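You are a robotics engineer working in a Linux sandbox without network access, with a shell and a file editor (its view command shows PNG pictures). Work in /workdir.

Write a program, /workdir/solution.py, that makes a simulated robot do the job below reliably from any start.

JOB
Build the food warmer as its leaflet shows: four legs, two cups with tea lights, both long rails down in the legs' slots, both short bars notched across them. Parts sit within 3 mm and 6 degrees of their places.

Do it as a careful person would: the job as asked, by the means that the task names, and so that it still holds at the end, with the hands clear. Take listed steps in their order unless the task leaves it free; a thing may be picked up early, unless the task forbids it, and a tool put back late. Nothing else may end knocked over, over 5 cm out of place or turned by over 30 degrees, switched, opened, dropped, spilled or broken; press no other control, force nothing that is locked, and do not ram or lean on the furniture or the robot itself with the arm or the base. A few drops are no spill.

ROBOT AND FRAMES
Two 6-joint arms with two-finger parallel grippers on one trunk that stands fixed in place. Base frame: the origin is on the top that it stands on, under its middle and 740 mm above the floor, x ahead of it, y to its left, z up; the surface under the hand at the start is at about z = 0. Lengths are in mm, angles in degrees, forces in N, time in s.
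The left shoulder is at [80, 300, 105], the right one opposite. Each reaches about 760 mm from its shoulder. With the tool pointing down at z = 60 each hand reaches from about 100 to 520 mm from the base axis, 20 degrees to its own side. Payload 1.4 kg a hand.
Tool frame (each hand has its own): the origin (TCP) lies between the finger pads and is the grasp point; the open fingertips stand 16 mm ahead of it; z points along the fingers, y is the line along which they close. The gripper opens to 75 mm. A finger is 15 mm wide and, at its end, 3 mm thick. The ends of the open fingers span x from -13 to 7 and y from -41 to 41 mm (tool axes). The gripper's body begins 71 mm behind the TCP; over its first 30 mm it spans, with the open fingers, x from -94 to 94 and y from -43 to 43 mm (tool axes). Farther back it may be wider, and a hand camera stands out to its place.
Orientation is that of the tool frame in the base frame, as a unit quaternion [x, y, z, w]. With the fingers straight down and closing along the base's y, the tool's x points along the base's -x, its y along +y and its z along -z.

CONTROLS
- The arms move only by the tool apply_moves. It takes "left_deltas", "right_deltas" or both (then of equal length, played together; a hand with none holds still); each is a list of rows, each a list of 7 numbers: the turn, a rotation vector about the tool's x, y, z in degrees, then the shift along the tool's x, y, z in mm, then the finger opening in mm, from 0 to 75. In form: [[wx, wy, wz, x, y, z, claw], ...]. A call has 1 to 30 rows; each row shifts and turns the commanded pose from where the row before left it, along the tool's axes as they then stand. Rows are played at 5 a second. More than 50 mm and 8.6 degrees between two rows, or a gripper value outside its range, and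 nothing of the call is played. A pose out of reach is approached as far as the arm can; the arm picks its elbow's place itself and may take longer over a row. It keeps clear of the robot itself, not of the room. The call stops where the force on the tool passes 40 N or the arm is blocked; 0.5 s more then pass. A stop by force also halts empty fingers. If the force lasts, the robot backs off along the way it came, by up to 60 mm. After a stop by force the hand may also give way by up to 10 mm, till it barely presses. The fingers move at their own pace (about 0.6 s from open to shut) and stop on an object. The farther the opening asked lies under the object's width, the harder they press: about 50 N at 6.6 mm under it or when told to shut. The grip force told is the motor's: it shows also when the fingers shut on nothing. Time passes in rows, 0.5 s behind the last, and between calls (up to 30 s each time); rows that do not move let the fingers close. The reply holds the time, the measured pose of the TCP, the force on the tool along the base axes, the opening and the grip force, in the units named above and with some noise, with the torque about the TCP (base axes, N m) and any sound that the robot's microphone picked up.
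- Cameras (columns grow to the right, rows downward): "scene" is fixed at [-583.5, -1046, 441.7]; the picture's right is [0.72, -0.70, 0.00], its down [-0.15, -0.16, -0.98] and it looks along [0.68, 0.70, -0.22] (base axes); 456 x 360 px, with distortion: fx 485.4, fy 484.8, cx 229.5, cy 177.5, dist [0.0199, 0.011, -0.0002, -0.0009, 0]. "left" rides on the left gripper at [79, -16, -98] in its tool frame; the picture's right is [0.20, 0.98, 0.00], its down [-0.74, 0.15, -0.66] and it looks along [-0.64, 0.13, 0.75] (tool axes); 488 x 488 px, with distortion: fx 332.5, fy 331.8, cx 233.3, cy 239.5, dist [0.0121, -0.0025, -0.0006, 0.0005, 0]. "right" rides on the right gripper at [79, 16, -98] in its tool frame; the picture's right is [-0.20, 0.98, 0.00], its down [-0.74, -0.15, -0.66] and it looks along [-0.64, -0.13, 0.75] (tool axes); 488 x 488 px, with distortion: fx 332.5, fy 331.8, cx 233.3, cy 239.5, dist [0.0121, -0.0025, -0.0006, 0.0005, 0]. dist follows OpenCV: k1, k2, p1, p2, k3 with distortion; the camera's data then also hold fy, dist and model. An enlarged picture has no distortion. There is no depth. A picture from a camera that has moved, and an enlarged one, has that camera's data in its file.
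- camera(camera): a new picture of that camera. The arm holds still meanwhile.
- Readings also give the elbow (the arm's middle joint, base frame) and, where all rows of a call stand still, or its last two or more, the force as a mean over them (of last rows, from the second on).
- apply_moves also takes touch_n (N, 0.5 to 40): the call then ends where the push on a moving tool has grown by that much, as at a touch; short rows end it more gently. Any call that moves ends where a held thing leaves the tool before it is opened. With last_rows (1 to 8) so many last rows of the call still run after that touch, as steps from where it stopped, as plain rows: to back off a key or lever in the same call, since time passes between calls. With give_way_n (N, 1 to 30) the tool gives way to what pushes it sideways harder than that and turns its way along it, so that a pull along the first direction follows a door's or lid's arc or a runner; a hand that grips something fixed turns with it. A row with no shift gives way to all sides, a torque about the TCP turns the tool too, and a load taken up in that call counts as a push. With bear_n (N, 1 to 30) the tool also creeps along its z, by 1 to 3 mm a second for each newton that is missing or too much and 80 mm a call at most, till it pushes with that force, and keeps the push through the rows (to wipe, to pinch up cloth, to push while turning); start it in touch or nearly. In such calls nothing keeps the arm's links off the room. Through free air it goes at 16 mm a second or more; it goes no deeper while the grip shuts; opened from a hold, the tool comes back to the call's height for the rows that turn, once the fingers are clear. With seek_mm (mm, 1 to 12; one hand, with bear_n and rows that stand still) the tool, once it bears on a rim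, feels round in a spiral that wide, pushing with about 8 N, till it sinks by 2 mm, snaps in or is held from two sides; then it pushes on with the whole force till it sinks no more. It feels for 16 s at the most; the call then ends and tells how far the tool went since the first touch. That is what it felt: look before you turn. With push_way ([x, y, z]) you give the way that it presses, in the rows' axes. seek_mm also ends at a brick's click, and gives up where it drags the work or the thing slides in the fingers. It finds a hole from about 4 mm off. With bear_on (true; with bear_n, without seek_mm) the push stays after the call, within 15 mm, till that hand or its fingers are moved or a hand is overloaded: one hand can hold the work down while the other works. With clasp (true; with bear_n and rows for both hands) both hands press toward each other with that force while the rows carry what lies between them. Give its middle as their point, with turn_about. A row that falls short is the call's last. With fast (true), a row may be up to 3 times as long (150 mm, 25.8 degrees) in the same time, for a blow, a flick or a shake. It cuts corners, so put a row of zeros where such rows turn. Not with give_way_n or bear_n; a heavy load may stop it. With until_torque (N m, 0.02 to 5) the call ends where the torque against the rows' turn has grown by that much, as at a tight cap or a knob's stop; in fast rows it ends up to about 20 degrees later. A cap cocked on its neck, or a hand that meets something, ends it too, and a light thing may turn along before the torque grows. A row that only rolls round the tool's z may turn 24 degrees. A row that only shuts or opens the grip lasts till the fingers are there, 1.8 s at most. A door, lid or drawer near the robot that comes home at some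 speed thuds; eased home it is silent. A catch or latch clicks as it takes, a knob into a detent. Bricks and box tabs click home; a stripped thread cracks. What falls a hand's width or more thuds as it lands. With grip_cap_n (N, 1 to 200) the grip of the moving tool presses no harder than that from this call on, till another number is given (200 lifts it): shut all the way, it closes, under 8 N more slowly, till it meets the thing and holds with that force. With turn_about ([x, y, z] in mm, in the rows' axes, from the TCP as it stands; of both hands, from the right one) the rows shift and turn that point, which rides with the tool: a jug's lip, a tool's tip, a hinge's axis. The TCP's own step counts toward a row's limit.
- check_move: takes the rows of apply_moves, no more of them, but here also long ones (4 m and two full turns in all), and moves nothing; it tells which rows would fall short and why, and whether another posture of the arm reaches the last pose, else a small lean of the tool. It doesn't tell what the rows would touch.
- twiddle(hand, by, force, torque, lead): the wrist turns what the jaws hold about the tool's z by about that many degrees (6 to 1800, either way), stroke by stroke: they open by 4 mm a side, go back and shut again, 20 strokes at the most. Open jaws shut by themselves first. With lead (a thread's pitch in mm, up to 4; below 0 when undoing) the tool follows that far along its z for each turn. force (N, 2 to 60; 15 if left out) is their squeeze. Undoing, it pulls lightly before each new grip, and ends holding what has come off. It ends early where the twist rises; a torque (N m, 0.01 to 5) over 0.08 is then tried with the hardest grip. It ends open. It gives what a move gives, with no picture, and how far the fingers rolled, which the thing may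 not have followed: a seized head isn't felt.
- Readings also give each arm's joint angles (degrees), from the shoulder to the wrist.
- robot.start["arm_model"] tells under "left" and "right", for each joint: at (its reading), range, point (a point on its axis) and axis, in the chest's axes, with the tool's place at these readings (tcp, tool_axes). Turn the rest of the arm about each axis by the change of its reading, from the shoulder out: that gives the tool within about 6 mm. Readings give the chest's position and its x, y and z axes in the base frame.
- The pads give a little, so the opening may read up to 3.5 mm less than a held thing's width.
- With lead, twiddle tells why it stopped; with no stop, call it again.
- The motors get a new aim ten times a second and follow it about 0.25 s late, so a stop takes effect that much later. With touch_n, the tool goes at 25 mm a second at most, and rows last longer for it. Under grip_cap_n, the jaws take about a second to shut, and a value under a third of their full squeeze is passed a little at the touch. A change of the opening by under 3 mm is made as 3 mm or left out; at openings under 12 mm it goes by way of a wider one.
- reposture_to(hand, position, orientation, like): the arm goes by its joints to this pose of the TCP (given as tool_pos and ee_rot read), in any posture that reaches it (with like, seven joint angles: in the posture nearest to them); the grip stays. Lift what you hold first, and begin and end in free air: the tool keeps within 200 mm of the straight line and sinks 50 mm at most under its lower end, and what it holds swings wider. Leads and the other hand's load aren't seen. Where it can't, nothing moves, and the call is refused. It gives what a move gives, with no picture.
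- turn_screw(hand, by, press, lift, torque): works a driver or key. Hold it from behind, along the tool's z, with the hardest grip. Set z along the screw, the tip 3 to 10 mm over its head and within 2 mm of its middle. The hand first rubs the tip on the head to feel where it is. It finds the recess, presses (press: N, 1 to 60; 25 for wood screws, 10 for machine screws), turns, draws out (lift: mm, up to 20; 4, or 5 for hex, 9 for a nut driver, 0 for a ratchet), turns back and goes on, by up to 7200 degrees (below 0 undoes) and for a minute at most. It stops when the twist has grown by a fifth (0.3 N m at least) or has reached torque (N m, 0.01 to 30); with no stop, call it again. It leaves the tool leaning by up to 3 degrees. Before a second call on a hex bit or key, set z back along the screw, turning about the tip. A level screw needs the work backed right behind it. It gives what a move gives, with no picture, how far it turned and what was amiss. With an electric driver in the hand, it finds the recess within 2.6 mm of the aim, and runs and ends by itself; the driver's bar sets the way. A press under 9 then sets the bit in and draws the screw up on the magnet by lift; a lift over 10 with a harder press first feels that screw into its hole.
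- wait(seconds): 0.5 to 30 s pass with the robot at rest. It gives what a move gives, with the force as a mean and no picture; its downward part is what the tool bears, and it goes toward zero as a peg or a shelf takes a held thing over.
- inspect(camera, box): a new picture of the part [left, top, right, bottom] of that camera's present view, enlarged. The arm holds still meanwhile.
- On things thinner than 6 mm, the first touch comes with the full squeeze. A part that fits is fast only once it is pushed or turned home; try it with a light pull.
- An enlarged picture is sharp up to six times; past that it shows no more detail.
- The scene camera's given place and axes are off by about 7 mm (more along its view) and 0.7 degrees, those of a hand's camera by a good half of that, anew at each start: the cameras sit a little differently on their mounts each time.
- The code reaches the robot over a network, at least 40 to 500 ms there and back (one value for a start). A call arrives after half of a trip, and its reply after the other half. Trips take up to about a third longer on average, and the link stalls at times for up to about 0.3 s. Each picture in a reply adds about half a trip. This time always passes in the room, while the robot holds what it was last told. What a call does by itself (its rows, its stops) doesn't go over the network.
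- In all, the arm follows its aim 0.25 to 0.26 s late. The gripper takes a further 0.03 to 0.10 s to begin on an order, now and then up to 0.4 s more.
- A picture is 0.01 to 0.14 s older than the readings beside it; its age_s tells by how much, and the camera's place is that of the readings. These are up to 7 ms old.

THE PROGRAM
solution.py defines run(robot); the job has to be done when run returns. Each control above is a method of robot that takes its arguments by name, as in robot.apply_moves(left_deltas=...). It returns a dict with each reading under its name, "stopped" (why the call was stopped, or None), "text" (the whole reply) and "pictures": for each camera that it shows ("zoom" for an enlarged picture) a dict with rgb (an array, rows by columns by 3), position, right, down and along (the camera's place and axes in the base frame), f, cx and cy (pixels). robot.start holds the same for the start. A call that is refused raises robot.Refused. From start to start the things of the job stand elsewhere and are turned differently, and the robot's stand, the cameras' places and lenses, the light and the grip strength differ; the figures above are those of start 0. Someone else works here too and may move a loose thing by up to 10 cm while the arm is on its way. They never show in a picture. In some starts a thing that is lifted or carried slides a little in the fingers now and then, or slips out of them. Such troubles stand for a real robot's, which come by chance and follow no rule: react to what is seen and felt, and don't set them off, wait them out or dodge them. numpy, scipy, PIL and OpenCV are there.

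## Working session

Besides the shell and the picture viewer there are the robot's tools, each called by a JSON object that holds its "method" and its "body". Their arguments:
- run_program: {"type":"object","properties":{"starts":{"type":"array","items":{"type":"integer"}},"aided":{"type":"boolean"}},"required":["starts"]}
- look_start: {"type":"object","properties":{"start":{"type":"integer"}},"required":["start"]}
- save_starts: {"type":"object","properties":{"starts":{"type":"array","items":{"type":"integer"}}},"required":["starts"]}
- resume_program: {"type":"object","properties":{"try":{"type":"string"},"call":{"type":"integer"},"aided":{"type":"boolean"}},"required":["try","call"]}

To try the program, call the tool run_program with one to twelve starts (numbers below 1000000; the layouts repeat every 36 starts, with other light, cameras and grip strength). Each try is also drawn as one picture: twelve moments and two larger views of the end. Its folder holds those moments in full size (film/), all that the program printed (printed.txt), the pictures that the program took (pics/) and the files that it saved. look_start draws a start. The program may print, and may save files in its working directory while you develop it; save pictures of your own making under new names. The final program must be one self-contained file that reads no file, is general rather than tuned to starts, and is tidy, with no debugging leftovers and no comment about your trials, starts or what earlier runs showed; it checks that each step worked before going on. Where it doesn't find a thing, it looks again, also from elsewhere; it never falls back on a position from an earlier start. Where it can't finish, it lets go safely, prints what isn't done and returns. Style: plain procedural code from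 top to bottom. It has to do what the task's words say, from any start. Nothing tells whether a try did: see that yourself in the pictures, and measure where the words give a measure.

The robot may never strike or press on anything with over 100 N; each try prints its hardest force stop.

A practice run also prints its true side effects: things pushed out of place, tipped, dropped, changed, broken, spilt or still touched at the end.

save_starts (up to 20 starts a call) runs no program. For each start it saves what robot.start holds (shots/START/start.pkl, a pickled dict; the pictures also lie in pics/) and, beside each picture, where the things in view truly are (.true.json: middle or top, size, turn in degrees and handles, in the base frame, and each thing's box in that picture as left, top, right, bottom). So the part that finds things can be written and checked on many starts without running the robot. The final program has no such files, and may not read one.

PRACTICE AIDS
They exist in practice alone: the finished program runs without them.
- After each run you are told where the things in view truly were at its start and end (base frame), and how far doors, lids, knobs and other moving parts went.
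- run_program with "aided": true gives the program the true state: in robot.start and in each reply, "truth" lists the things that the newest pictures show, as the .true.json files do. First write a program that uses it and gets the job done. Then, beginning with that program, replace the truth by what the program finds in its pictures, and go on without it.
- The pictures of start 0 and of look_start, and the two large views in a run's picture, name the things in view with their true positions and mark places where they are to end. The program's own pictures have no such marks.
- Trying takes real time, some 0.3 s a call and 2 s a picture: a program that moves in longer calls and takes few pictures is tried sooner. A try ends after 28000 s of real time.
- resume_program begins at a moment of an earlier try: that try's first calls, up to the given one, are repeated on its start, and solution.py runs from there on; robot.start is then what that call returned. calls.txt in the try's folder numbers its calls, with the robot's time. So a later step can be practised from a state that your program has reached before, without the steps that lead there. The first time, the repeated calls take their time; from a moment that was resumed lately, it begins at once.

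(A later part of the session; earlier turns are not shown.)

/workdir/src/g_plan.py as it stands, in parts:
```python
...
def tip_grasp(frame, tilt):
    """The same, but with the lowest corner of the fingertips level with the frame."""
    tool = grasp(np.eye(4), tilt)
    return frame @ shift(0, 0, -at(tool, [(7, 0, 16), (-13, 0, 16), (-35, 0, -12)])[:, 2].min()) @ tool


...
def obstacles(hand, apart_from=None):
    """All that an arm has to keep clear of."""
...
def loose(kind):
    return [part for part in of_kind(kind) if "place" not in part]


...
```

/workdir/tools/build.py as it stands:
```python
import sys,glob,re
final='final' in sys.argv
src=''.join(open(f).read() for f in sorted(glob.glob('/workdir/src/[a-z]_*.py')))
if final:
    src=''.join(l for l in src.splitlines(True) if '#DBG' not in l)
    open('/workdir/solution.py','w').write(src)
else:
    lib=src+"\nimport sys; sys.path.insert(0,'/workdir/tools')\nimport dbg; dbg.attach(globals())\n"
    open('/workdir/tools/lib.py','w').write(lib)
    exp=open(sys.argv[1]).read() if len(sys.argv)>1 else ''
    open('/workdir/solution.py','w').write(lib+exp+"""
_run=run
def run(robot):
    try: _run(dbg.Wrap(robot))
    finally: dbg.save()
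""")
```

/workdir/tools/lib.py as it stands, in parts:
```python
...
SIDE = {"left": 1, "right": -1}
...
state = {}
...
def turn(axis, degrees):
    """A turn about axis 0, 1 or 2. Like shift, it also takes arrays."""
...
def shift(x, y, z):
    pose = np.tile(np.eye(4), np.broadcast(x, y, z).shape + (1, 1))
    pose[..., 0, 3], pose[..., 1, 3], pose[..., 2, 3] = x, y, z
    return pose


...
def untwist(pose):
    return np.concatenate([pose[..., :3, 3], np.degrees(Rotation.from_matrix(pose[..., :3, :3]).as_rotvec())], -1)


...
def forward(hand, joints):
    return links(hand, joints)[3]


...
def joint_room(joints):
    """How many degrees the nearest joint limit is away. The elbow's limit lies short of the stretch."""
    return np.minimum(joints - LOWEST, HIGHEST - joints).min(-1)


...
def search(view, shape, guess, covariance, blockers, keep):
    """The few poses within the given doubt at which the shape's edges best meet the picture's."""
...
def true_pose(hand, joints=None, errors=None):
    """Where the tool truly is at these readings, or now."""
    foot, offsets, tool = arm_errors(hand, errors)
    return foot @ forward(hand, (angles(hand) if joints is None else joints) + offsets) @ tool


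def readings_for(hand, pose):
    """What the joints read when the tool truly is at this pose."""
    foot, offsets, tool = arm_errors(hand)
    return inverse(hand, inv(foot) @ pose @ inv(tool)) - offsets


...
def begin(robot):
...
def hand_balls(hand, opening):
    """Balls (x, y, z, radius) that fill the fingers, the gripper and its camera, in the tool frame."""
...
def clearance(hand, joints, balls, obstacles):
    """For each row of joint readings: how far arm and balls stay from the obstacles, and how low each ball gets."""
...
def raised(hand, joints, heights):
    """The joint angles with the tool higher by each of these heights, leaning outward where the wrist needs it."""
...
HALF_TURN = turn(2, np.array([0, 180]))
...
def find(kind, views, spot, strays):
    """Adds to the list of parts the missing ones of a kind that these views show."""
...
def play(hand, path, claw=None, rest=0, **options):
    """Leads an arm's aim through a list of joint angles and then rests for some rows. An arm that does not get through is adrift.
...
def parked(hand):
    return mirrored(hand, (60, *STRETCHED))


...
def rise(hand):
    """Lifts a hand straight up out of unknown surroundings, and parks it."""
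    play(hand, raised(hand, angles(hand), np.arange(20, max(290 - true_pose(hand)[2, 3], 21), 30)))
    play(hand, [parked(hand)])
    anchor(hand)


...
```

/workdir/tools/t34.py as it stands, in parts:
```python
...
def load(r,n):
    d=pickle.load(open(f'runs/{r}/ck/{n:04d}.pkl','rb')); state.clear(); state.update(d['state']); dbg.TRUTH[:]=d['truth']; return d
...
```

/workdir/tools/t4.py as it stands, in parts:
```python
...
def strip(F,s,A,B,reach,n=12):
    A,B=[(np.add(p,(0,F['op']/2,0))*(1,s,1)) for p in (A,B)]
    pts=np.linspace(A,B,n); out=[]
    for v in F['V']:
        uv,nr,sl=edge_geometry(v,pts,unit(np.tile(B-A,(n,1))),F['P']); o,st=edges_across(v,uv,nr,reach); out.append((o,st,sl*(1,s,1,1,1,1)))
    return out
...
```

View /workdir/pics/m.png

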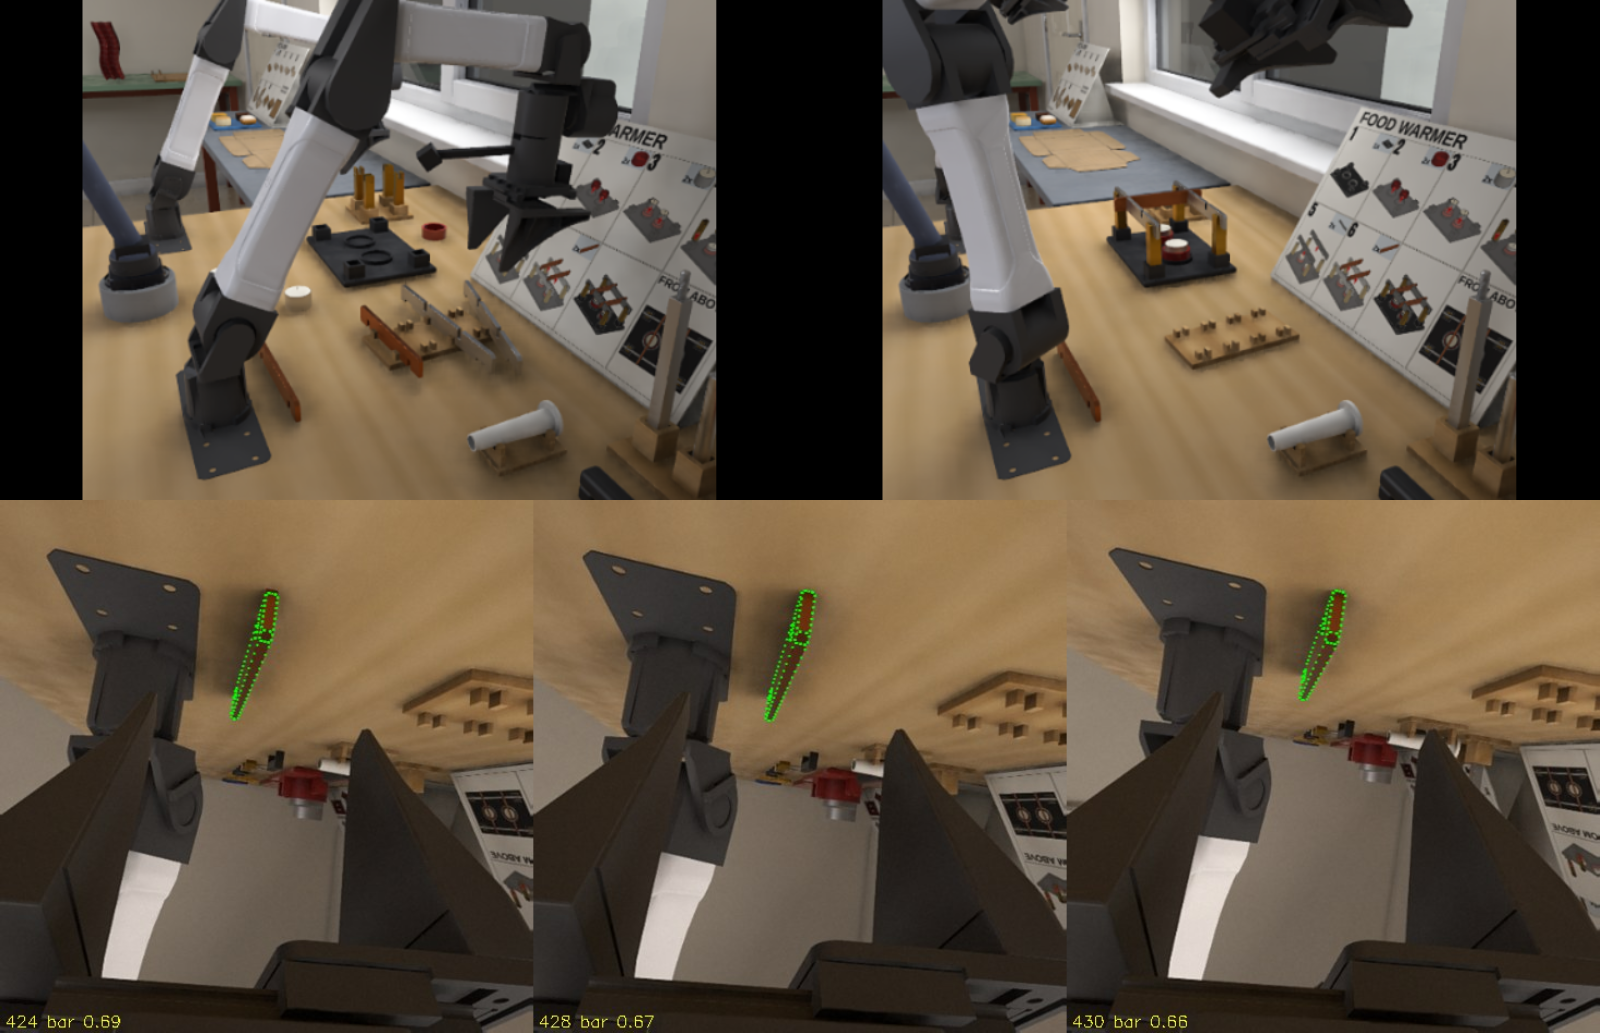

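```bash
cd /workdir && cat src/h_move.py && python - <<'EOF'
import pickle,glob,numpy as np
np.set_printoptions(precision=0,suppress=True,linewidth=200)
o=pickle.load(open(glob.glob('runs/029*/map2.pkl')[0],'rb'))
print(len(o))
for h,q,T,g,t in o[::3]: print(h,q,T[:3,3],round(g),t[t.find('short'):][:150].replace('\n',' '))
EOF
```

```text
# ---------------------------------------------------------------- moving

JOINT_SETS = np.array(list(itertools.product((0, 1), repeat=6)))[1:]
SCATTER = np.array([0.12, 0.2, 0.28, 0.2, 0.13, 0.15])


def between(hand, start, end, stride):
    """Joint angles from start to end, in rows of at most that length."""
    poses = forward(hand, np.linspace(start, end, 11))
    steps = untwist(inv(poses[:-1]) @ poses[1:])
    count = max(norm(steps[:, :3], axis=1).max() / stride, norm(steps[:, 3:], axis=1).max() / 8, np.abs(end - start).max() / 80) * 10
    return list(np.linspace(start, end, int(count) + 2)[1:])


def play(hand, path, claw=None, rest=0, **options):
    """Leads an arm's aim through a list of joint angles and then rests for some rows. An arm that does not get through is adrift.
    If it fell short, its aim is no longer well known: it backs off, and keeps a margin from the ends of its joints."""
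    claw = state["claw"][hand] = state["claw"][hand] if claw is None else float(np.clip(claw, 0, 75))
    aims, margin = [state["aim"][hand]], state["adrift"].get(hand, 0)
    for joints in path:
        aims += between(hand, aims[-1], limited(joints, margin), 40)
    aims += aims[-1:] * rest
    poses = forward(hand, np.array(aims))
    rows = [[*step[3:], *step[:3], claw] for step in untwist(inv(poses[:-1]) @ poses[1:]).tolist()]
    for first in range(0, len(rows), 30):
        state["aim"][hand] = aims[min(first + 30, len(rows))]
        reply = note(state["robot"].apply_moves(**{hand + "_deltas": rows[first:first + 30]}, **options))
        if reply["stopped"] or "out of reach" in reply["text"] or np.abs(state["aim"][hand] - state["joints"][hand]).max() > 15:
            state["aim"][hand], state["sag"][hand] = state["joints"][hand], SAG
            state["adrift"][hand] = margin if reply["stopped"] else min(margin + 2.5, 10)
            if not reply["stopped"] and not margin:
                play(hand, aims[:norm(aims - angles(hand), axis=1).argmin()][:-4:-1])
            raise RuntimeError(f"the {hand} arm did not get through: {reply['stopped'] or 'it fell short'}")


def sag_and_drag(hand, joints):
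    """For each row of joint angles: how far the aim has to lie off to bear the weight, and how much more to overcome friction."""
    reach = np.mean([norm(frame[:, :2, 3] - (60, 300 * SIDE[hand]), axis=1) for frame in links(hand, joints)[:3]], 0)
    strain = 1 + np.outer(reach / 350 - 0.73, np.eye(6)[1])
    load = LOAD_SAG[state["held"][hand]["kind"]] if hand in state["held"] else 0
    return (state["sag"][hand] + load) * strain, state["drag"][hand] * strain


def lead(hand, path, free=True, rest=2, **options):
    """Takes the joints through these angles. The aim runs ahead of each moving joint by what its friction takes,
    and in free air that amount is learnt from where the joint comes to rest."""
    start, path = state["joints"][hand], np.r_[[angles(hand)], path]
    sag, drag = sag_and_drag(hand, path)
    moving, ways = np.ptp(path, axis=0) > 0.04, np.sign(np.diff(path, axis=0))
    resting = start + sag[0] + np.clip(state["aim"][hand] - start - sag[0], -0.6 * drag[0], 0.6 * drag[0])
    aims = np.r_[[start + sag[0] + 0.8 * ways[0] * drag[0]], path[1:] + sag[1:] + ways * (drag[1:] + BACKLASH)]
    play(hand, np.where(moving, aims, resting), rest=rest, **options)
    dbg.led(hand, path, moving, ways[-1], free)  #DBG
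    if free:
        stuck = np.abs(state["joints"][hand] - start) < 0.3 * np.abs(path[-1] - path[0])
        miss = (state["aim"][hand] - state["joints"][hand] - sag[-1] - ways[-1] * (drag[-1] - 0.2 * stuck)) * moving
        state["sag"][hand] = np.clip(state["sag"][hand] + 0.3 * miss.clip(-1, 1), SAG - 2, SAG + 2)
        state["drag"][hand] = np.clip(state["drag"][hand] + 0.1 * miss * ways[-1], 0.6 * DRAG, 1.5 * DRAG)


def glide(hand, target, stride=10, **options):
    """Moves the tool straight to a pose."""
    start = true_pose(hand)
    step = untwist(inv(start) @ target)
    path = readings_for(hand, start @ twist(np.linspace(0, 1, int(norm(step[:3]) / stride) + 2)[:, None] * step))
    lead(hand, path[1:], **options)


def slopes_of(hand, joints, carried):
    """How a frame that the tool carries moves in its own axes for one degree of each joint."""
    poses = true_pose(hand, joints + np.r_[np.zeros((1, 6)), 0.1 * np.eye(6)]) @ carried
    return untwist(inv(poses[0]) @ poses[1:]).T / 0.1


def settle(hand, goal, weights, tries=16):
    """Brings the joints so near to a goal that the weighted error is about one, unless something is in the way. Each joint
    that moves adds some scatter, so each step takes the set of joints that promises most, or all where none promises much."""
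    square, sag = weights.T @ weights, state["sag"][hand]
    for tried in range(tries):
        error = weights @ (goal - angles(hand))
        if norm(error) < 1 + 0.5 * tried / tries:
            break
        steps = np.array([np.linalg.solve(square * np.outer(used, used) + 0.02 * np.eye(6), used * (error @ weights))
                          for used in JOINT_SETS])
        costs = norm(error - steps @ weights.T, axis=1) ** 2 + (JOINT_SETS * SCATTER ** 2 + 0.02 * steps ** 2) @ np.diag(square)
        in_vain = costs.min() > max(0.75 * error @ error, 1.7) and tried < tries / 2
        lead(hand, [angles(hand) + steps[-1 if in_vain else costs.argmin()]])
        if np.abs(state["sag"][hand] - sag).max() > 1:
            state["sag"][hand] = sag
            dbg.say("BLOCKED", hand)  #DBG
            break
    dbg.say("settle", tried, weights @ (goal - angles(hand)))  #DBG


def load_balls(hand, opening):
    """Balls that fill a hand and what it holds."""
    balls = hand_balls(hand, opening)
    if hand in state["held"]:
        part = state["held"][hand]
        balls = np.r_[balls, part_balls(part["kind"], part["in_hand"])]
    return balls


def travel(hand, goal, claw=None):
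    """Takes an arm up, across and down to these joint angles, by the lowest way that is well clear of everything."""
    balls, blocks = load_balls(hand, max(state["opening"][hand], claw or 0)), obstacles(hand)
    ladders, heights = [raised(hand, joints, np.arange(0, 300, 15)) for joints in (angles(hand), goal)], []
    for ladder in ladders:
        gaps, lows = clearance(hand, ladder, balls, blocks)
        heights.append(lows.min(1)[np.minimum.accumulate(gaps) > min(gaps[0], 10) - 15])
    routes = []
    for fold, level in itertools.product((False, True), range(45, 260, 25)):
        up, down = (ladder[:np.argmax(height >= min(level, height.max())) + 1] for ladder, height in zip(ladders, heights))
        corners = [up[-1]] + [np.r_[end[-1][0], mirrored(hand, (0, *FOLDED))[1:]] for end in (up, down) if fold] + [down[-1]]
        gaps, lows = clearance(hand, np.concatenate([np.linspace(a, b, 16) for a, b in zip(corners, corners[1:])]), balls, blocks)
        routes.append((min(gaps.min(), lows.min(), 30), up[1:], corners[1:], down[-2::-1]))
        if routes[-1][0] == 30:
            break
    gap, up, across, down = max(routes, key=lambda route: route[0])
    dbg.say("travel", hand, "gap", gap, len(up), len(across), len(down), goal)  #DBG
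    if len(up):
        lead(hand, up, free=False, rest=0)
    lead(hand, across, free=False, claw=claw)
    if len(down):
        lead(hand, down)


def parked(hand):
    return mirrored(hand, (60, *STRETCHED))


def park(hand):
    if hand in state["adrift"] or np.abs(angles(hand) - parked(hand)).max() > 5:
        travel(hand, parked(hand))
        anchor(hand)


def anchor(hand):
    """Ties the aim of a parked arm to the robot's own, since rows only ever tell changes."""
    pose = forward(hand, parked(hand))
    state["adrift"].pop(hand, 0)
    try:
        note(state["robot"].reposture_to(hand=hand, position=pose[:3, 3].tolist(),
                                         orientation=Rotation.from_matrix(pose[:3, :3]).as_quat().tolist()))
        state["aim"][hand], state["sag"][hand] = parked(hand), SAG
    except state["robot"].Refused:
        play(hand, [parked(hand)])


def viewpoints(hand, target, near, far, count, floor=40, across=None):
    """Up to so many different postures from which a hand's camera sees a point from about so far:
    from above, or at a slant across a given direction."""
    tilt, lean, roll, reach = state["random"].uniform((-15, -45, -130, near), (60, 45, 130, far), (4000, 4)).T
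    swing = np.degrees(np.arctan2(target[1] - 300 * SIDE[hand], target[0] - 60))
    turns = turn(2, swing) @ turn(1, -tilt) @ turn(0, lean) @ turn(2, roll) @ TOOL_DOWN
    sights = at(turns @ state["mount"][hand], reach[:, None, None] * unit(np.array([0, -0.35, 1])))[:, 0]
    joints = readings_for(hand, shift(*(target - sights).T) @ turns)
    rays = unit(sights - (turns @ state["mount"][hand])[:, :3, 3])
    slant = np.degrees(np.arccos(-rays[:, 2]))
    costs = (reach - near) / 100 + ((slant / 45) ** 2 if across is None else (slant / 15 - 3) ** 2 + 12 * (rays @ across) ** 2)
    good = (joint_room(joints) > 5) & (slant < 60)
    good &= np.cumsum(good) < 600
    if good.any():
        gaps, lows = clearance(hand, joints[good], load_balls(hand, 75), obstacles(hand))
        good[good] = (gaps > 35) & (lows.min(1) > floor)
    joints, costs, chosen = joints[good], costs[good], []
    while len(chosen) < min(count, len(joints)):
        apart = np.min([norm(joints - other, axis=1) for other in chosen] + [np.full(len(joints), 120)], axis=0)
        chosen.append(joints[np.argmax(apart / 30 - costs)])
    return chosen
179
left [-82.  57. -52.  70.  -1.   3.] [ 128. -204.   32.] -12 short: row 8, 9, 10, 11, 12, 13, 14, 15, 16, 17, 18 (row 8: the arm would meet the other arm; short by 5.0 mm and 1.0 degrees; no clear posture reache
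left [-82.  32.  -3.  25.  -3.   3.] [ 128. -201.   32.] 6 short: row 5, 15, 16, 17, 18 (row 5: the arm would meet the other arm; short by 9.0 mm and 2.0 degrees; no clear posture reaches the last pose from he
left [-82.  49. -36.  55.  -1.   3.] [ 128. -213.   32.] -12 short: row 8, 9, 10, 11, 12, 13, 14, 15, 16, 17, 18 (row 8: the arm would meet the other arm; short by 9.0 mm and 1.0 degrees; no clear posture reache
left [-82.  30.   5.  13.  -4.   2.] [ 128. -211.   31.] 7 short: row 5, 15, 16, 17, 18 (row 5: the arm would meet the other arm; short by 9.0 mm and 2.0 degrees; no clear posture reaches the last pose from he
left [-82.  47. -30.  44.  -2.   3.] [ 129. -234.   32.] -12 short: row 5, 6, 7, 8, 9, 10, 11, 12, 13, 14, 15, 16, 17, 18 (row 5: the arm would meet the other arm; short by 9.0 mm and 2.0 degrees; no clear postu
left [-82.  31.   7.   2.  -4.   2.] [ 129. -232.   30.] 0 short: row 5, 6, 7, 8, 15, 16, 17, 18 (row 5: the arm would meet the other arm; short by 17.0 mm and 3.0 degrees; no clear posture reaches the last po
left [-82.  41. -13.  20.  -3.   2.] [ 130. -261.   31.] -12 short: row 5, 6, 7, 8, 9, 10, 11, 12, 13, 14, 15, 16, 17, 18 (row 5: the arm would meet the other arm; short by 27.0 mm and 5.0 degrees; no clear post
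left [-83.  47. -24.  24.  -3.   2.] [ 131. -285.   31.] -12 short: row 5, 6, 7, 8, 9, 10, 11, 12, 13, 14, 15, 16, 17, 18 (row 5: the arm would meet the other arm; short by 26.0 mm and 5.0 degrees; no clear post
left [-83.  48. -23.  15.  -3.   1.] [ 132. -312.   30.] -12 short: row 5, 6, 7, 8, 9, 10, 11, 12, 13, 14, 15, 16, 17, 18 (row 5: the arm would meet the other arm; short by 40.0 mm and 7.0 degrees; no clear post
left [-83.  58. -41.  23.  -3.   1.] [ 133. -344.   30.] -16 short: row 5, 6, 7, 8, 9, 10, 11, 12, 13, 14, 15, 16, 17, 18 (row 5: the arm would meet the other arm; short by 46.0 mm and 8.0 degrees; no clear post
right [ 56. -34.  69.  71. -15. -35.] [ 133. -350.   34.] -27 short: row 6, 7, 8, 9, 10, 11, 12, 13, 14, 15, 16, 17, 18 (row 6: joint 4 at its end (1 is at the shoulder); short by 188.0 mm and 49.0 degrees; no cl
right [ 13. -58.  66.  76.  -5. -81.] [ 133. -353.   32.] -32 short: row 6, 7, 8, 9, 10, 11, 12, 13, 14, 15, 16, 17, 18 (row 6: joint 4 at its end (1 is at the shoulder); short by 189.0 mm and 43.0 degrees; no cl
right [ 65. -21.  67.  67. -14. -26.] [ 133. -339.   35.] -14 short: row 6, 7, 8, 9, 10, 11, 12, 13, 14, 15, 16, 17, 18 (row 6: joint 4, 6 at its end (1 is at the shoulder); short by 186.0 mm and 59.0 degrees; no
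right [ 42. -50.  67.  74.  -9. -52.] [ 133. -342.   33.] -32 short: row 6, 7, 8, 9, 10, 11, 12, 13, 14, 15, 16, 17, 18 (row 6: joint 4 at its end (1 is at the shoulder); short by 210.0 mm and 37.0 degrees; no cl
right [ 72.  -5.  62.  65. -12. -18.] [ 132. -316.   35.] -12 short: row 6, 7, 8, 9, 10, 11, 12, 13, 14, 15, 16, 17, 18 (row 6: the arm would meet the robot's body; short by 24.0 mm and 8.0 degrees; no clear post
right [ 61. -34.  65.  69.  -9. -31.] [ 132. -319.   34.] -12 short: row 6, 7, 8, 9, 10, 11, 12, 13, 14, 15, 16, 17, 18 (row 6: the arm would meet the robot's body; short by 17.0 mm and 5.0 degrees; no clear post
right [ 25. -57.  65.  75.   1. -69.] [ 132. -322.   30.] -32 short: row 6, 7, 8, 9, 10, 11, 12, 13, 14, 15, 16, 17, 18 (row 6: the arm would meet the robot's body; short by 9.0 mm and 2.0 degrees; no clear postu
right [ 73.  -8.  58.  65.  -9. -18.] [ 131. -289.   35.] -12 short: row 6, 7, 8, 9, 10, 11, 12, 13, 14, 15, 16, 17, 18 (row 6: the arm would meet the robot's body; short by 14.0 mm and 6.0 degrees; no clear post
right [ 64. -35.  62.  67.  -5. -30.] [ 131. -292.   33.] -19 short: row 6, 7, 8, 9, 10, 11, 12, 13, 14, 15, 16, 17, 18 (row 6: the arm would meet the robot's body; short by 14.0 mm and 5.0 degrees; no clear post
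right [ 31. -58.  64.  73.   8. -63.] [ 131. -295.   31.] -27 short: row 6, 7, 8, 9, 10, 11, 12, 13, 14, 15, 16, 17, 18 (row 6: the arm would meet the robot's body; short by 15.0 mm and 4.0 degrees; no clear post
right [ 77.   6.  51.  66.  -9. -14.] [ 130. -264.   35.] -5 short: row 7, 8, 9, 10, 11, 12, 13, 14, 15, 16, 17, 18 (row 7: the arm would meet the robot's body; short by 12.0 mm and 6.0 degrees; no clear posture
right [ 72. -20.  57.  64.  -6. -21.] [ 130. -267.   34.] -13 short: row 7, 8, 9, 10, 11, 12, 13, 14, 15, 16, 17, 18 (row 7: the arm would meet the robot's body; short by 13.0 mm and 5.0 degrees; no clear posture
right [ 59. -46.  63.  65.   1. -36.] [ 130. -270.   30.] -17 short: row 6, 7, 8, 9, 10, 11, 12, 13, 14, 15, 16, 17, 18 (row 6: the arm would meet the robot's body; short by 5.0 mm and 1.0 degrees; no clear postu
right [ 10. -60.  64.  75.  22. -83.] [ 130. -273.   32.] -30 short: row 7, 8, 9, 10, 11, 12, 13, 14, 15, 16, 17, 18 (row 7: the arm would meet the robot's body; short by 12.0 mm and 3.0 degrees; no clear posture
right [ 78.   3.  47.  66.  -7. -14.] [ 129. -237.   35.] -2 short: row 14, 15, 16, 17, 18 (row 14: the arm would meet the robot's body; short by 13.0 mm and 0.0 degrees; no clear posture reaches the last pose f
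right [ 73. -21.  55.  61.  -3. -21.] [ 129. -240.   33.] -19 short: row 14, 15, 16, 17, 18 (row 14: the arm would meet the robot's body; short by 11.0 mm and 0.0 degrees; no clear posture reaches the last pose f
right [ 61. -47.  62.  61.   5. -33.] [ 129. -243.   31.] -26 short: row 13, 14, 15, 16, 17, 18 (row 13: the arm would meet the robot's body; short by 9.0 mm and 0.0 degrees; no clear posture reaches the last pos
right [ 18. -62.  65.  71.  28. -74.] [ 129. -246.   32.] -21 short: row 11, 12, 13, 14, 15, 16, 17, 18 (row 11: the arm would meet the robot's body; short by 11.0 mm and 0.0 degrees; no clear posture reaches the
right [ 80.   7.  42.  67.  -6. -13.] [ 128. -215.   35.] 1 short: row 14, 15, 16, 17, 18 (row 14: the arm would meet the robot's body; short by 13.0 mm and 0.0 degrees; no clear posture reaches the last pose f
right [ 76. -16.  51.  59.  -3. -18.] [ 128. -218.   33.] -19 short: row 14, 15, 16, 17, 18 (row 14: the arm would meet the robot's body; short by 5.0 mm and 0.0 degrees; no clear posture reaches the last pose fr
right [ 67. -41.  60.  56.   4. -27.] [ 128. -221.   31.] -26 short: row 12, 13, 14, 15, 16, 17, 18 (row 12: the arm would meet the robot's body; short by 5.0 mm and 0.0 degrees; no clear posture reaches the last
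right [ 38. -63.  66.  61.  24. -52.] [ 129. -224.   32.] -21 short: row 14, 15, 16, 17, 18 (row 14: the arm would meet the robot's body; short by 11.0 mm and 0.0 degrees; no clear posture reaches the last pose f
right [ 81.  17.  37.  70.  -7. -11.] [ 128. -204.   35.] 1 short: row 14, 15, 16, 17, 18 (row 14: the arm would meet the robot's body; short by 13.0 mm and 0.0 degrees; no clear posture reaches the last pose f
right [ 78.  -5.  46.  61.  -4. -16.] [ 128. -207.   34.] -10 short: row 14, 15, 16, 17, 18 (row 14: the arm would meet the robot's body; short by 6.0 mm and 0.0 degrees; no clear posture reaches the last pose fr
right [ 72. -29.  56.  55.   1. -22.] [ 128. -210.   31.] -26 short: row 13, 14, 15, 16, 17, 18 (row 13: the arm would meet the robot's body; short by 6.0 mm and 0.0 degrees; no clear posture reaches the last pos
right [ 56. -55.  64.  55.  13. -36.] [ 128. -213.   32.] -26 short: row 12, 13, 14, 15, 16, 17, 18 (row 12: the arm would meet the robot's body; short by 10.0 mm and 0.0 degrees; no clear posture reaches the las
right [  8. -62.  69.  70.  43. -84.] [ 128. -216.   31.] -30 short: row 12, 13, 14, 15, 16, 17, 18 (row 12: the arm would meet the robot's body; short by 8.0 mm and 0.0 degrees; no clear posture reaches the last
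right [-40. -37.  74.  71.  26.  40.] [ 128. -212.   35.] -33 short: row 7, 8, 9, 10, 11, 12, 13, 14, 15, 16, 17, 18 (row 7: joint 4 at its end (1 is at the shoulder); short by 137.0 mm and 39.0 degrees; no clear
right [ 12. -60.  68.  72.  15.  98.] [ 128. -208.   33.] -32 short: row 6, 7, 8, 9, 10, 11, 12, 13, 14, 15, 16, 17, 18 (row 6: the arm would meet the robot's body; short by 4.0 mm and 1.0 degrees; no clear postu
right [-36. -44.  72.  74.  23.  46.] [ 128. -221.   35.] -35 short: row 7, 8, 9, 10, 11, 12, 13, 14, 15, 16, 17, 18 (row 7: joint 4 at its end (1 is at the shoulder); short by 143.0 mm and 35.0 degrees; no clear
right [ 23. -59.  66.  72.   8. 109.] [ 128. -217.   32.] -32 short: row 7, 8, 9, 10, 11, 12, 13, 14, 15, 16, 17, 18 (row 7: the arm would meet the robot's body; short by 10.0 mm and 2.0 degrees; no clear posture
right [-49. -36.  70.  72.  18.  33.] [ 129. -243.   35.] -32 short: row 6, 7, 8, 9, 10, 11, 12, 13, 14, 15, 16, 17, 18 (row 6: joint 4 at its end (1 is at the shoulder); short by 180.0 mm and 49.0 degrees; no cl
right [ -2. -58.  66.  76.   8.  84.] [ 129. -239.   32.] -32 short: row 8, 9, 10, 11, 12, 13, 14, 15, 16, 17, 18 (row 8: the arm would meet the robot's body; short by 13.0 mm and 4.0 degrees; no clear posture re
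right [-63. -16.  66.  67.  14.  19.] [ 130. -272.   35.] -12 short: row 6, 7, 8, 9, 10, 11, 12, 13, 14, 15, 16, 17, 18 (row 6: joint 4, 6 at its end (1 is at the shoulder); short by 191.0 mm and 65.0 degrees; no
right [-45. -46.  66.  73.  10.  40.] [ 130. -268.   33.] -28 short: row 6, 7, 8, 9, 10, 11, 12, 13, 14, 15, 16, 17, 18 (row 6: the arm would meet the robot's body; short by 10.0 mm and 2.0 degrees; no clear post
right [ 15. -57.  64.  78.  -5. 101.] [ 130. -265.   31.] -32 short: row 6, 7, 8, 9, 10, 11, 12, 13, 14, 15, 16, 17, 18 (row 6: joint 4 at its end (1 is at the shoulder); short by 234.0 mm and 45.0 degrees; no cl
right [-65. -20.  63.  67.  11.  18.] [ 131. -295.   35.] -12 short: row 6, 7, 8, 9, 10, 11, 12, 13, 14, 15, 16, 17, 18 (row 6: the arm would meet the robot's body; short by 19.0 mm and 6.0 degrees; no clear post
right [-47. -47.  65.  71.   5.  38.] [ 131. -291.   32.] -20 short: row 6, 7, 8, 9, 10, 11, 12, 13, 14, 15, 16, 17, 18 (row 6: joint 4, 6 at its end (1 is at the shoulder); short by 198.0 mm and 51.0 degrees; no
right [ 13. -57.  64.  79. -12.  99.] [ 131. -288.   32.] -32 short: row 8, 9, 10, 11, 12, 13, 14, 15, 16, 17, 18 (row 8: joint 4 at its end (1 is at the shoulder); short by 193.0 mm and 38.0 degrees; no clear po
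right [-69. -12.  58.  65.   9.  15.] [ 132. -323.   35.] -12 short: row 6, 7, 8, 9, 10, 11, 12, 13, 14, 15, 16, 17, 18 (row 6: the arm would meet the robot's body; short by 10.0 mm and 4.0 degrees; no clear post
right [-58. -39.  63.  66.   4.  27.] [ 132. -319.   32.] -12 short: row 6, 7, 8, 9, 10, 11, 12, 13, 14, 15, 16, 17, 18 (row 6: the arm would meet the robot's body; short by 12.0 mm and 4.0 degrees; no clear post
right [-20. -59.  64.  73. -12.  66.] [ 132. -316.   32.] -28 short: row 6, 7, 8, 9, 10, 11, 12, 13, 14, 15, 16, 17, 18 (row 6: joint 4 at its end (1 is at the shoulder); short by 208.0 mm and 49.0 degrees; no cl
right [-74.   9.  49.  66.  10.   8.] [ 133. -347.   35.] -2 short: row 7, 8, 9, 10, 11, 12, 13, 14, 15, 16, 17, 18 (row 7: the arm would meet the robot's body; short by 4.0 mm and 2.0 degrees; no clear posture 
right [-70. -15.  56.  63.   7.  15.] [ 133. -343.   34.] -10 short: row 7, 8, 9, 10, 11, 12, 13, 14, 15, 16, 17, 18 (row 7: the arm would meet the robot's body; short by 7.0 mm and 3.0 degrees; no clear posture 
right [-58. -42.  62.  63.   1.  27.] [ 133. -340.   30.] -12 short: row 7, 8, 9, 10, 11, 12, 13, 14, 15, 16, 17, 18 (row 7: the arm would meet the robot's body; short by 6.0 mm and 2.0 degrees; no clear posture 
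right [-20. -60.  64.  71. -18.  65.] [ 133. -337.   32.] -23 short: row 7, 8, 9, 10, 11, 12, 13, 14, 15, 16, 17, 18 (row 7: the arm would meet the robot's body; short by 4.0 mm and 1.0 degrees; no clear posture 
right [-74.   3.  49.  65.   8.  10.] [ 134. -356.   35.] -2 short: row 8, 9, 10, 11, 12, 13, 14, 15, 16, 17, 18 (row 8: the arm would meet the robot's body; short by 3.0 mm and 2.0 degrees; no clear posture rea
right [-69. -21.  57.  62.   5.  17.] [ 133. -352.   33.] -15 short: row 9, 10, 11, 12, 13, 14, 15, 16, 17, 18 (row 9: the arm would meet the robot's body; short by 9.0 mm and 3.0 degrees; no clear posture reache
right [-55. -47.  63.  63.  -3.  31.] [ 133. -349.   31.] -12 short: row 10, 11, 12, 13, 14, 15, 16, 17, 18 (row 10: the arm would meet the robot's body; short by 4.0 mm and 0.0 degrees; no clear posture reaches 
right [ -7. -60.  65.  74. -26.  78.] [ 133. -346.   32.] -26 short: row 6, 7, 8, 9, 10, 11, 12, 13, 14, 15, 16, 17, 18 (row 6: joint 4 at its end (1 is at the shoulder); short by 213.0 mm and 54.0 degrees; no cl
```

```bash
cd /workdir && tail -12 runs/028_start28/printed.txt; grep -n "" runs/028_start28/dbg.txt | sed -n '/CK 548/,$p' | grep -v " fit " | cut -c1-170 | head -70; sed -n 548,580p runs/028_start28/calls.txt | cut -c1-200
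```

```text
the left arm did not get through: it fell short
the left arm did not get through: it fell short
the left arm did not get through: it fell short
the left arm did not get through: it fell short
the left arm did not get through: it fell short
the left arm did not get through: it fell short
the left arm did not get through: it fell short
the left arm did not get through: it fell short
the left arm did not get through: it fell short
the left arm did not get through: it fell short
the left arm did not get through: it fell short
Not in place: bar
696:[548 1476s] CK 548 placed 11 held []
697:[548 1476s] jobs bar []
698:[548 1476s] detours bar [('left', np.float64(33.0))]
699:[548 1476s] travel right gap 30 0 1 0 [-60. -12. -18.  76.  36. 108.]
700:[551 1483s] travel left gap 30 0 1 2 [-80.74  16.67  11.24  19.42  -4.15   3.07]
703:[556 1495s] sight 0.72 bar(128,-275) e[-3. -3.  1.] y0 t0
704:[558 1497s] TROUBLE the left arm did not get through: it fell short
705:[558 1497s] CK 558 placed 11 held []
706:[558 1497s] travel left gap 30 2 1 0 [  60.  -12.  -18.   76.  -36. -108.]
707:[562 1501s] jobs bar []
708:[562 1503s] detours bar [('left', np.float64(33.7))]
709:[562 1503s] travel left gap 30 0 1 2 [-80.87  15.21  13.58  18.04  -4.21   3.04]
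712:[567 1515s] sight 0.75 bar(129,-275) e[-2. -3.  1.] y0 t0
713:[569 1517s] TROUBLE the left arm did not get through: it fell short
714:[569 1517s] CK 569 placed 11 held []
715:[569 1517s] travel left gap 30 2 1 0 [  60.  -12.  -18.   76.  -36. -108.]
716:[573 1521s] jobs bar []
717:[573 1522s] detours bar [('left', np.float64(36.6))]
718:[573 1522s] travel left gap 30 0 1 2 [-80.82  15.22  13.5   18.14  -4.2    3.03]
721:[578 1535s] sight 0.74 bar(129,-275) e[-2. -3.  1.] y0 t0
722:[580 1537s] TROUBLE the left arm did not get through: it fell short
723:[580 1537s] CK 580 placed 11 held []
724:[580 1537s] travel left gap 30 2 1 0 [  60.  -12.  -18.   76.  -36. -108.]
725:[584 1543s] jobs bar []
726:[584 1543s] detours bar [('left', np.float64(40.1))]
727:[584 1543s] travel left gap 30 0 1 2 [-80.85  15.2   13.55  18.13  -4.16   2.99]
730:[589 1556s] sight 0.73 bar(128,-276) e[-3. -4. -1.] y-0 t1
731:[591 1558s] TROUBLE the left arm did not get through: it fell short
732:[591 1558s] CK 591 placed 11 held []
733:[591 1558s] travel left gap 30 2 1 0 [  60.  -12.  -18.   76.  -36. -108.]
734:[595 1565s] jobs bar []
735:[595 1565s] detours bar [('left', np.float64(41.5))]
736:[595 1565s] travel left gap 30 0 1 3 [-80.37  10.82  25.13   3.79  -5.21   2.71]
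739:[600 1575s] sight 0.72 bar(128,-275) e[-3. -3.  1.] y0 t0
740:[602 1577s] TROUBLE the left arm did not get through: it fell short
741:[602 1577s] CK 602 placed 11 held []
742:[602 1578s] travel left gap 30 2 1 0 [  60.  -12.  -18.   76.  -36. -108.]
743:[605 1583s] jobs bar []
744:[605 1583s] detours bar [('left', np.float64(44.1))]
745:[605 1583s] travel left gap 30 0 1 3 [-80.43  10.64  25.06   4.21  -5.06   2.61]
748:[609 1593s] sight 0.73 bar(129,-275) e[-2. -3.  1.] y0 t0
749:[611 1595s] TROUBLE the left arm did not get through: it fell short
750:[611 1595s] CK 611 placed 11 held []
751:[611 1595s] travel left gap 30 2 1 0 [  60.  -12.  -18.   76.  -36. -108.]
752:[614 1600s] jobs bar []
753:[614 1600s] detours bar [('left', np.float64(46.7))]
754:[614 1600s] travel left gap 30 0 1 2 [-80.81  15.22  13.44  18.31  -4.19   3.04]
757:[619 1610s] sight 0.74 bar(128,-275) e[-3. -3.  1.] y0 t0
758:[621 1611s] TROUBLE the left arm did not get through: it fell short
759:[621 1611s] CK 621 placed 11 held []
760:[621 1611s] travel left gap 30 2 1 0 [  60.  -12.  -18.   76.  -36. -108.]
761:[625 1616s] jobs bar []
762:[625 1617s] detours bar [('left', np.float64(49.3))]
763:[625 1617s] travel left gap 30 0 1 3 [-80.42  10.67  25.08   4.12  -5.11   2.65]
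766:[630 1628s] sight 0.75 bar(128,-275) e[-3. -3.  1.] y0 t0
767:[632 1630s] TROUBLE the left arm did not get through: it fell short
768:[632 1630s] CK 632 placed 11 held []
769:[632 1630s] travel left gap 30 4 1 0 [  60.  -12.  -18.   76.  -36. -108.]
770:[635 1635s] jobs bar []
771:[635 1635s] detours bar [('left', np.float64(52.1))]
772:[635 1635s] travel left gap 30 0 1 2 [-80.88  15.23  13.43  18.22  -4.2    3.04]
775:[640 1645s] sight 0.74 bar(129,-275) e[-2. -3.  1.] y0 t0
776:[642 1647s] TROUBLE the left arm did not get through: it fell short
777:[642 1647s] CK 642 placed 11 held []
778:[642 1647s] travel left gap 30 2 1 0 [  60.  -12.  -18.   76.  -36. -108.]
779:[646 1652s] jobs bar []
780:[646 1653s] detours bar [('left', np.float64(54.4))]
781:[646 1653s] travel left gap 30 0 1 3 [-80.4   10.68  25.11   4.12  -5.05   2.6 ]
784:[651 1663s] sight 0.76 bar(129,-275) e[-2. -3.  1.] y0 t0
785:[653 1666s] TROUBLE the left arm did not get through: it fell short
548 1076.7 s inspect
549 1088.2 s apply_moves
550 1090.5 s apply_moves
551 1091.4 s reposture_to
552 1098.2 s apply_moves
553 1099.3 s apply_moves
554 1101.0 s apply_moves
555 1101.2 s camera
556 1103.3 s inspect
557 1105.9 s apply_moves
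558 1107.2 s apply_moves
559 1108.5 s apply_moves
560 1115.2 s apply_moves
561 1116.0 s apply_moves
562 1117.0 s reposture_to
563 1124.1 s apply_moves
564 1125.0 s apply_moves
565 1126.7 s apply_moves
566 1126.9 s camera
567 1129.0 s inspect
568 1131.6 s apply_moves
569 1132.9 s apply_moves
570 1134.2 s apply_moves
571 1140.9 s apply_moves
572 1141.8 s apply_moves
573 1142.8 s reposture_to
574 1150.0 s apply_moves
575 1150.9 s apply_moves
576 1152.6 s apply_moves
577 1152.8 s camera
578 1154.9 s inspect
579 1157.4 s apply_moves
580 1158.7 s apply_moves
```

```bash
cd /workdir && cat > exp/map3.py <<'EOF'


def run(robot):
    import pickle
    begin(robot)
    for hand in SIDE:
        rise(hand)
    keep = {k: state[k] for k in ("aim", "joints", "robot")}
    state.update(pickle.load(open("/workdir/runs/028_start28/ck/0548.pkl", "rb"))["state"], **keep)
    part, out = loose("bar")[0], []
    P = part["pose"] if part["pose"][1, 0] > 0 else part["pose"] @ turn(2, 180)
    for hand, stand in (("left", (-70, 5, 10, 30, 0, 0)), ("right", (70, 10, 25, 70, 0, 0))):
        play(hand, [np.array(stand, float)], claw=16, rest=5)
        print(hand, state["opening"][hand], true_pose(hand)[:3, 3])
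        for opening, scan in ((16, [(0, x, 0, 14, t, 0, 0) for x in (72, 62) for t in range(-70, 71, 10)]
                                + [(0, 72, y, 14, t, 0, 0) for y in (-5, -10, -15, -20, -30, -40) for t in (-50, -30, -10, 10, 30, 50)]
                                + [(0, 72, 0, z, t, 0, 0) for z in (19, 24, 30, 40) for t in (-50, -30, -10, 10, 30, 50)]
                                + [(0, 74, 0, 16, t, k, r) for k in (-40, -20, 0, 20, 40) for r in (-30, 0, 30) for t in (-50, -30, -10, 10, 30, 50)]),):
            for _, x, y, z, t, k, r in scan:
                for s in HALF_TURN:
                    tool = P @ shift(x, y, z) @ turn(2, k) @ turn(0, r) @ s @ tip_grasp(np.eye(4), t)
                    Q = readings_for(hand, tool[None])
                    gaps, lows = clearance(hand, Q, hand_balls(hand, opening), obstacles(hand, part))
                    if joint_room(Q)[0] > 0 and lows.min() > 0 and np.abs(Q[0, 5]) < 90:
                        path = np.r_[np.linspace(state["aim"][hand], raised(hand, Q[0], [40])[0], 6), raised(hand, Q[0], np.arange(30, -1, -10))]
                        poses = forward(hand, path)
                        rows = [[*s[3:], *s[:3], opening] for s in untwist(inv(poses[:-1]) @ poses[1:]).tolist()]
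                        text = robot.check_move(**{hand + "_deltas": rows})["text"]
                        out.append((hand, (x, y, z, t, k, r), Q[0], tool, gaps[0], text))
        play(hand, [parked(hand)])
    pickle.dump(out, open("map3.pkl", "wb"))
EOF
python tools/build.py exp/map3.py
```

```text
(no output)
```

{"method": "run_program", "body": {"starts": [28], "aided": true}}

```text
start 28: the program ran to its end; ended at 91 s after 226 calls; force stops 0; side effects: none; picture: runs/032_start28/film.png
truly, at the start (base frame, mm): cast iron warmer base middle [368.0, 42.0, 18.0], turned -91.0 degrees; slotted brass leg middle [448.0, 293.0, 52.0], turned -93.0 degrees; slotted brass leg middle [512.0, 289.0, 52.0], turned -3.0 degrees; slotted brass leg middle [445.0, 229.0, 52.0], turned -3.0 degrees; slotted brass leg middle [508.0, 225.0, 52.0], turned -93.0 degrees; long steel rail middle [357.0, -256.0, 20.0], turned -86.0 degrees; short copper bar middle [277.0, -261.0, 20.0], turned -86.0 degrees; long steel rail middle [416.0, -275.0, 20.0], turned -104.0 degrees; short copper bar middle [131.0, -272.0, 12.0], turned 92.0 degrees; red candle cup middle [521.0, 89.0, 10.0], turned 62.0 degrees; tea light middle [207.0, -91.0, 12.0], turned -7.0 degrees; leg rack middle [478.0, 259.0, 14.0], turned -93.0 degrees; bar rack middle [337.0, -257.0, 9.0], turned -86.0 degrees; warmer leaflet middle [583.0, -315.0, 133.0], turned -90.0 degrees; white nozzle middle [311.0, -486.0, 28.0], turned -90.0 degrees; nozzle cradle middle [321.0, -485.0, 14.0], turned -90.0 degrees
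truly, at the end (base frame, mm): cast iron warmer base middle [368.0, 42.0, 18.0], turned -91.0 degrees; slotted brass leg middle [448.0, 293.0, 52.0], turned -93.0 degrees; slotted brass leg middle [512.0, 289.0, 52.0], turned -3.0 degrees; slotted brass leg middle [445.0, 229.0, 52.0], turned -3.0 degrees; slotted brass leg middle [508.0, 225.0, 52.0], turned -93.0 degrees; long steel rail middle [357.0, -256.0, 20.0], turned -86.0 degrees; short copper bar middle [277.0, -261.0, 20.0], turned -86.0 degrees; red candle cup middle [251.0, 213.0, 10.0], turned 2.0 degrees; long steel rail middle [416.0, -275.0, 20.0], turned -104.0 degrees; short copper bar middle [131.0, -272.0, 12.0], turned 92.0 degrees; red candle cup middle [521.0, 89.0, 10.0], turned 62.0 degrees; tea light middle [207.0, -91.0, 12.0], turned -7.0 degrees; square post middle [435.0, -545.0, 104.0], turned -90.0 degrees; square post middle [435.0, -645.0, 104.0], turned -90.0 degrees; round plunger rod middle [435.0, -595.0, 72.0], turned -90.0 degrees; white nozzle middle [311.0, -486.0, 28.0], turned -90.0 degrees
left 16.0 [ 203.64 -104.1   165.12]
right 15.8 [ 138.61 -139.92   64.59]
```

```bash
cd /workdir && python - <<'EOF'
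import pickle,glob,re,numpy as np
np.set_printoptions(precision=0,suppress=True,linewidth=200)
o=pickle.load(open('runs/032_start28/map3.pkl','rb'))
print(len(o))
seen={}
for h,p,q,T,g,t in o:
    m=re.search(r'short: row ([\d, ]+) \(row \d+: ([^;]*)',t)
    s='OK' if not m else m.group(1).split(',')[0]+'-'+m.group(1).split(',')[-1].strip()+m.group(2)[-5:]
    seen.setdefault((h,p[0],p[1],p[2],p[4],p[5]),[]).append(f'{p[3]}/{q[3]:.0f}:{s}')
for k,v in seen.items(): print(*k,' '.join(v))
EOF
```

```text
213
left 72 0 14 0 0 20/54:OK 30/34:OK 40/15:OK 50/-3:OK
left 62 0 14 0 0 20/57:8-9r arm 30/36:OK 40/17:OK 50/-2:OK
left 72 -5 14 0 0 30/34:OK 50/-3:OK
left 72 -10 14 0 0 30/34:OK 50/-3:OK
left 72 -15 14 0 0 30/35:OK 50/-3:OK
left 72 -20 14 0 0 30/35:OK 50/-3:OK
left 72 -30 14 0 0 30/35:OK 50/-3:OK
left 72 -40 14 0 0 30/36:OK 50/-2:OK
left 72 0 19 0 0 30/35:OK 50/-2:OK
left 72 0 24 0 0 30/36:OK 50/-1:OK
left 72 0 30 0 0 30/37:OK 50/-0:OK
left 72 0 40 0 0 30/40:OK 50/2:OK
left 74 0 16 -40 -30 -10/70:3-9r arm 10/34:8-9 body 30/9:OK 50/-15:OK
left 74 0 16 -40 0 30/49:OK 50/21:OK
left 74 0 16 -40 30 50/62:OK
left 74 0 16 -20 -30 10/50:4-9r arm 30/14:8-9 body 50/-18:OK
left 74 0 16 -20 0 30/39:OK 50/4:OK
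left 74 0 16 -20 30 30/69:OK 50/19:OK
left 74 0 16 0 -30 10/79:4-9r arm 30/28:8-9 body 50/-12:8-9 body
left 74 0 16 0 0 30/34:OK 50/-3:OK
left 74 0 16 0 30 30/39:OK 50/-5:OK
left 74 0 16 20 -30 30/51:4-5r arm 50/5:8-9 body
left 74 0 16 20 0 30/36:OK 50/-1:OK
left 74 0 16 20 30 10/62:OK 30/20:OK 50/-16:OK
left 74 0 16 40 -30 50/37:5-5r arm
left 74 0 16 40 0 30/43:5-5r arm 50/11:9-9 body
left 74 0 16 40 30 10/41:OK 30/10:OK 50/-17:OK
right 72 0 14 0 0 -40/69:OK -40/68:3-9 body -30/65:OK -30/73:4-9 body -20/61:8-9 body -20/74:5-9 body -10/58:6-9 body 0/55:5-9 body 10/54:4-9 body 20/55:4-9 body 30/59:4-9 body 40/68:5-9 body
right 62 0 14 0 0 -40/68:5-5 body -40/68:3-9 body -30/65:9-9 body -30/73:4-9 body -20/61:7-9 body -20/75:5-9 body -10/58:5-9 body 0/56:5-9 body 10/56:4-9 body 20/58:4-9 body 30/63:4-9 body
right 72 -5 14 0 0 -30/65:OK -30/72:4-9 body -10/57:6-9 body 10/54:4-9 body 30/58:4-9 body
right 72 -10 14 0 0 -30/65:OK -30/70:4-9 body -10/57:7-9 body 10/54:5-9 body 30/57:5-9 body
right 72 -15 14 0 0 -30/65:OK -30/68:5-9 body -10/57:7-9 body 10/53:5-9 body 30/57:5-9 body
right 72 -20 14 0 0 -30/65:OK -30/66:5-9 body -10/57:8-9 body 10/53:8-9 body 30/56:OK
right 72 -30 14 0 0 -30/64:OK -30/63:5-9 body -10/56:OK 10/52:9-9 body 30/55:OK
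right 72 -40 14 0 0 -30/64:OK -30/60:6-9 body -10/56:OK 10/51:OK 30/54:OK
right 72 0 19 0 0 -30/66:OK -30/75:4-9 body -10/59:6-9 body 10/56:4-9 body 30/59:4-9 body
right 72 0 24 0 0 -50/76:OK -50/66:3-9 body -30/67:OK -30/76:4-9 body -10/60:7-9 body 10/57:5-9 body 30/60:4-9 body
right 72 0 30 0 0 -50/77:OK -50/68:3-9 body -30/69:OK -30/78:4-9 body -10/62:7-9 body 10/58:5-9 body 30/61:4-9 body
right 72 0 40 0 0 -50/79:OK -50/73:3-9 body -30/71:OK -30/81:5-9 body -10/64:8-9 body 10/60:6-9 body 30/63:6-9 body
right 74 0 16 -40 -30 -30/71:OK -10/64:OK 10/60:OK 30/62:7-9 body
right 74 0 16 -40 0 -30/66:OK -10/58:8-9 body 10/54:5-9 body 30/56:4-9 body
right 74 0 16 -40 30 -30/68:OK -30/78:4-9 body -10/61:5-9 body 10/57:4-9 body 30/63:3-9 body
right 74 0 16 -20 -30 -30/69:OK -10/62:OK 10/58:5-9 body 30/62:4-9 body
right 74 0 16 -20 0 -30/66:OK -10/58:6-9 body 10/54:4-9 body 30/55:3-9 body
right 74 0 16 -20 30 -30/71:OK -30/70:4-9 body -10/64:OK 10/60:5-9 body 30/62:4-9 body
right 74 0 16 0 -30 -30/66:5-9 body -30/83:4-9 body -10/59:5-9 body 10/57:4-9 body 30/66:3-9 body
right 74 0 16 0 0 -30/66:OK -30/74:4-9 body -10/58:6-9 body 10/54:4-9 body 30/58:4-9 body
right 74 0 16 0 30 -30/72:OK -30/66:5-9 body -10/66:OK 10/63:OK 30/64:OK
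right 74 0 16 20 -30 -30/63:4-9 body -30/75:2-9 body -10/57:4-9 body 10/58:3-9 body
right 74 0 16 20 0 -30/64:OK -30/65:5-9 body -10/58:OK -10/66:6-9 body 10/56:OK 30/62:8-9 body
right 74 0 16 20 30 -30/72:OK -30/66:OK -10/68:OK -10/68:OK 10/66:OK 30/68:OK
right 74 0 16 40 -30 -30/60:3-9 body -30/64:4-9 body -10/58:3-9 body -10/77:4-9 body 10/63:3-9 body
right 74 0 16 40 0 -30/63:9-9 body -30/62:8-9 body -10/59:OK -10/63:OK 10/59:OK
right 74 0 16 40 30 -30/72:OK -30/68:OK -10/69:OK -10/69:OK 10/68:OK
```

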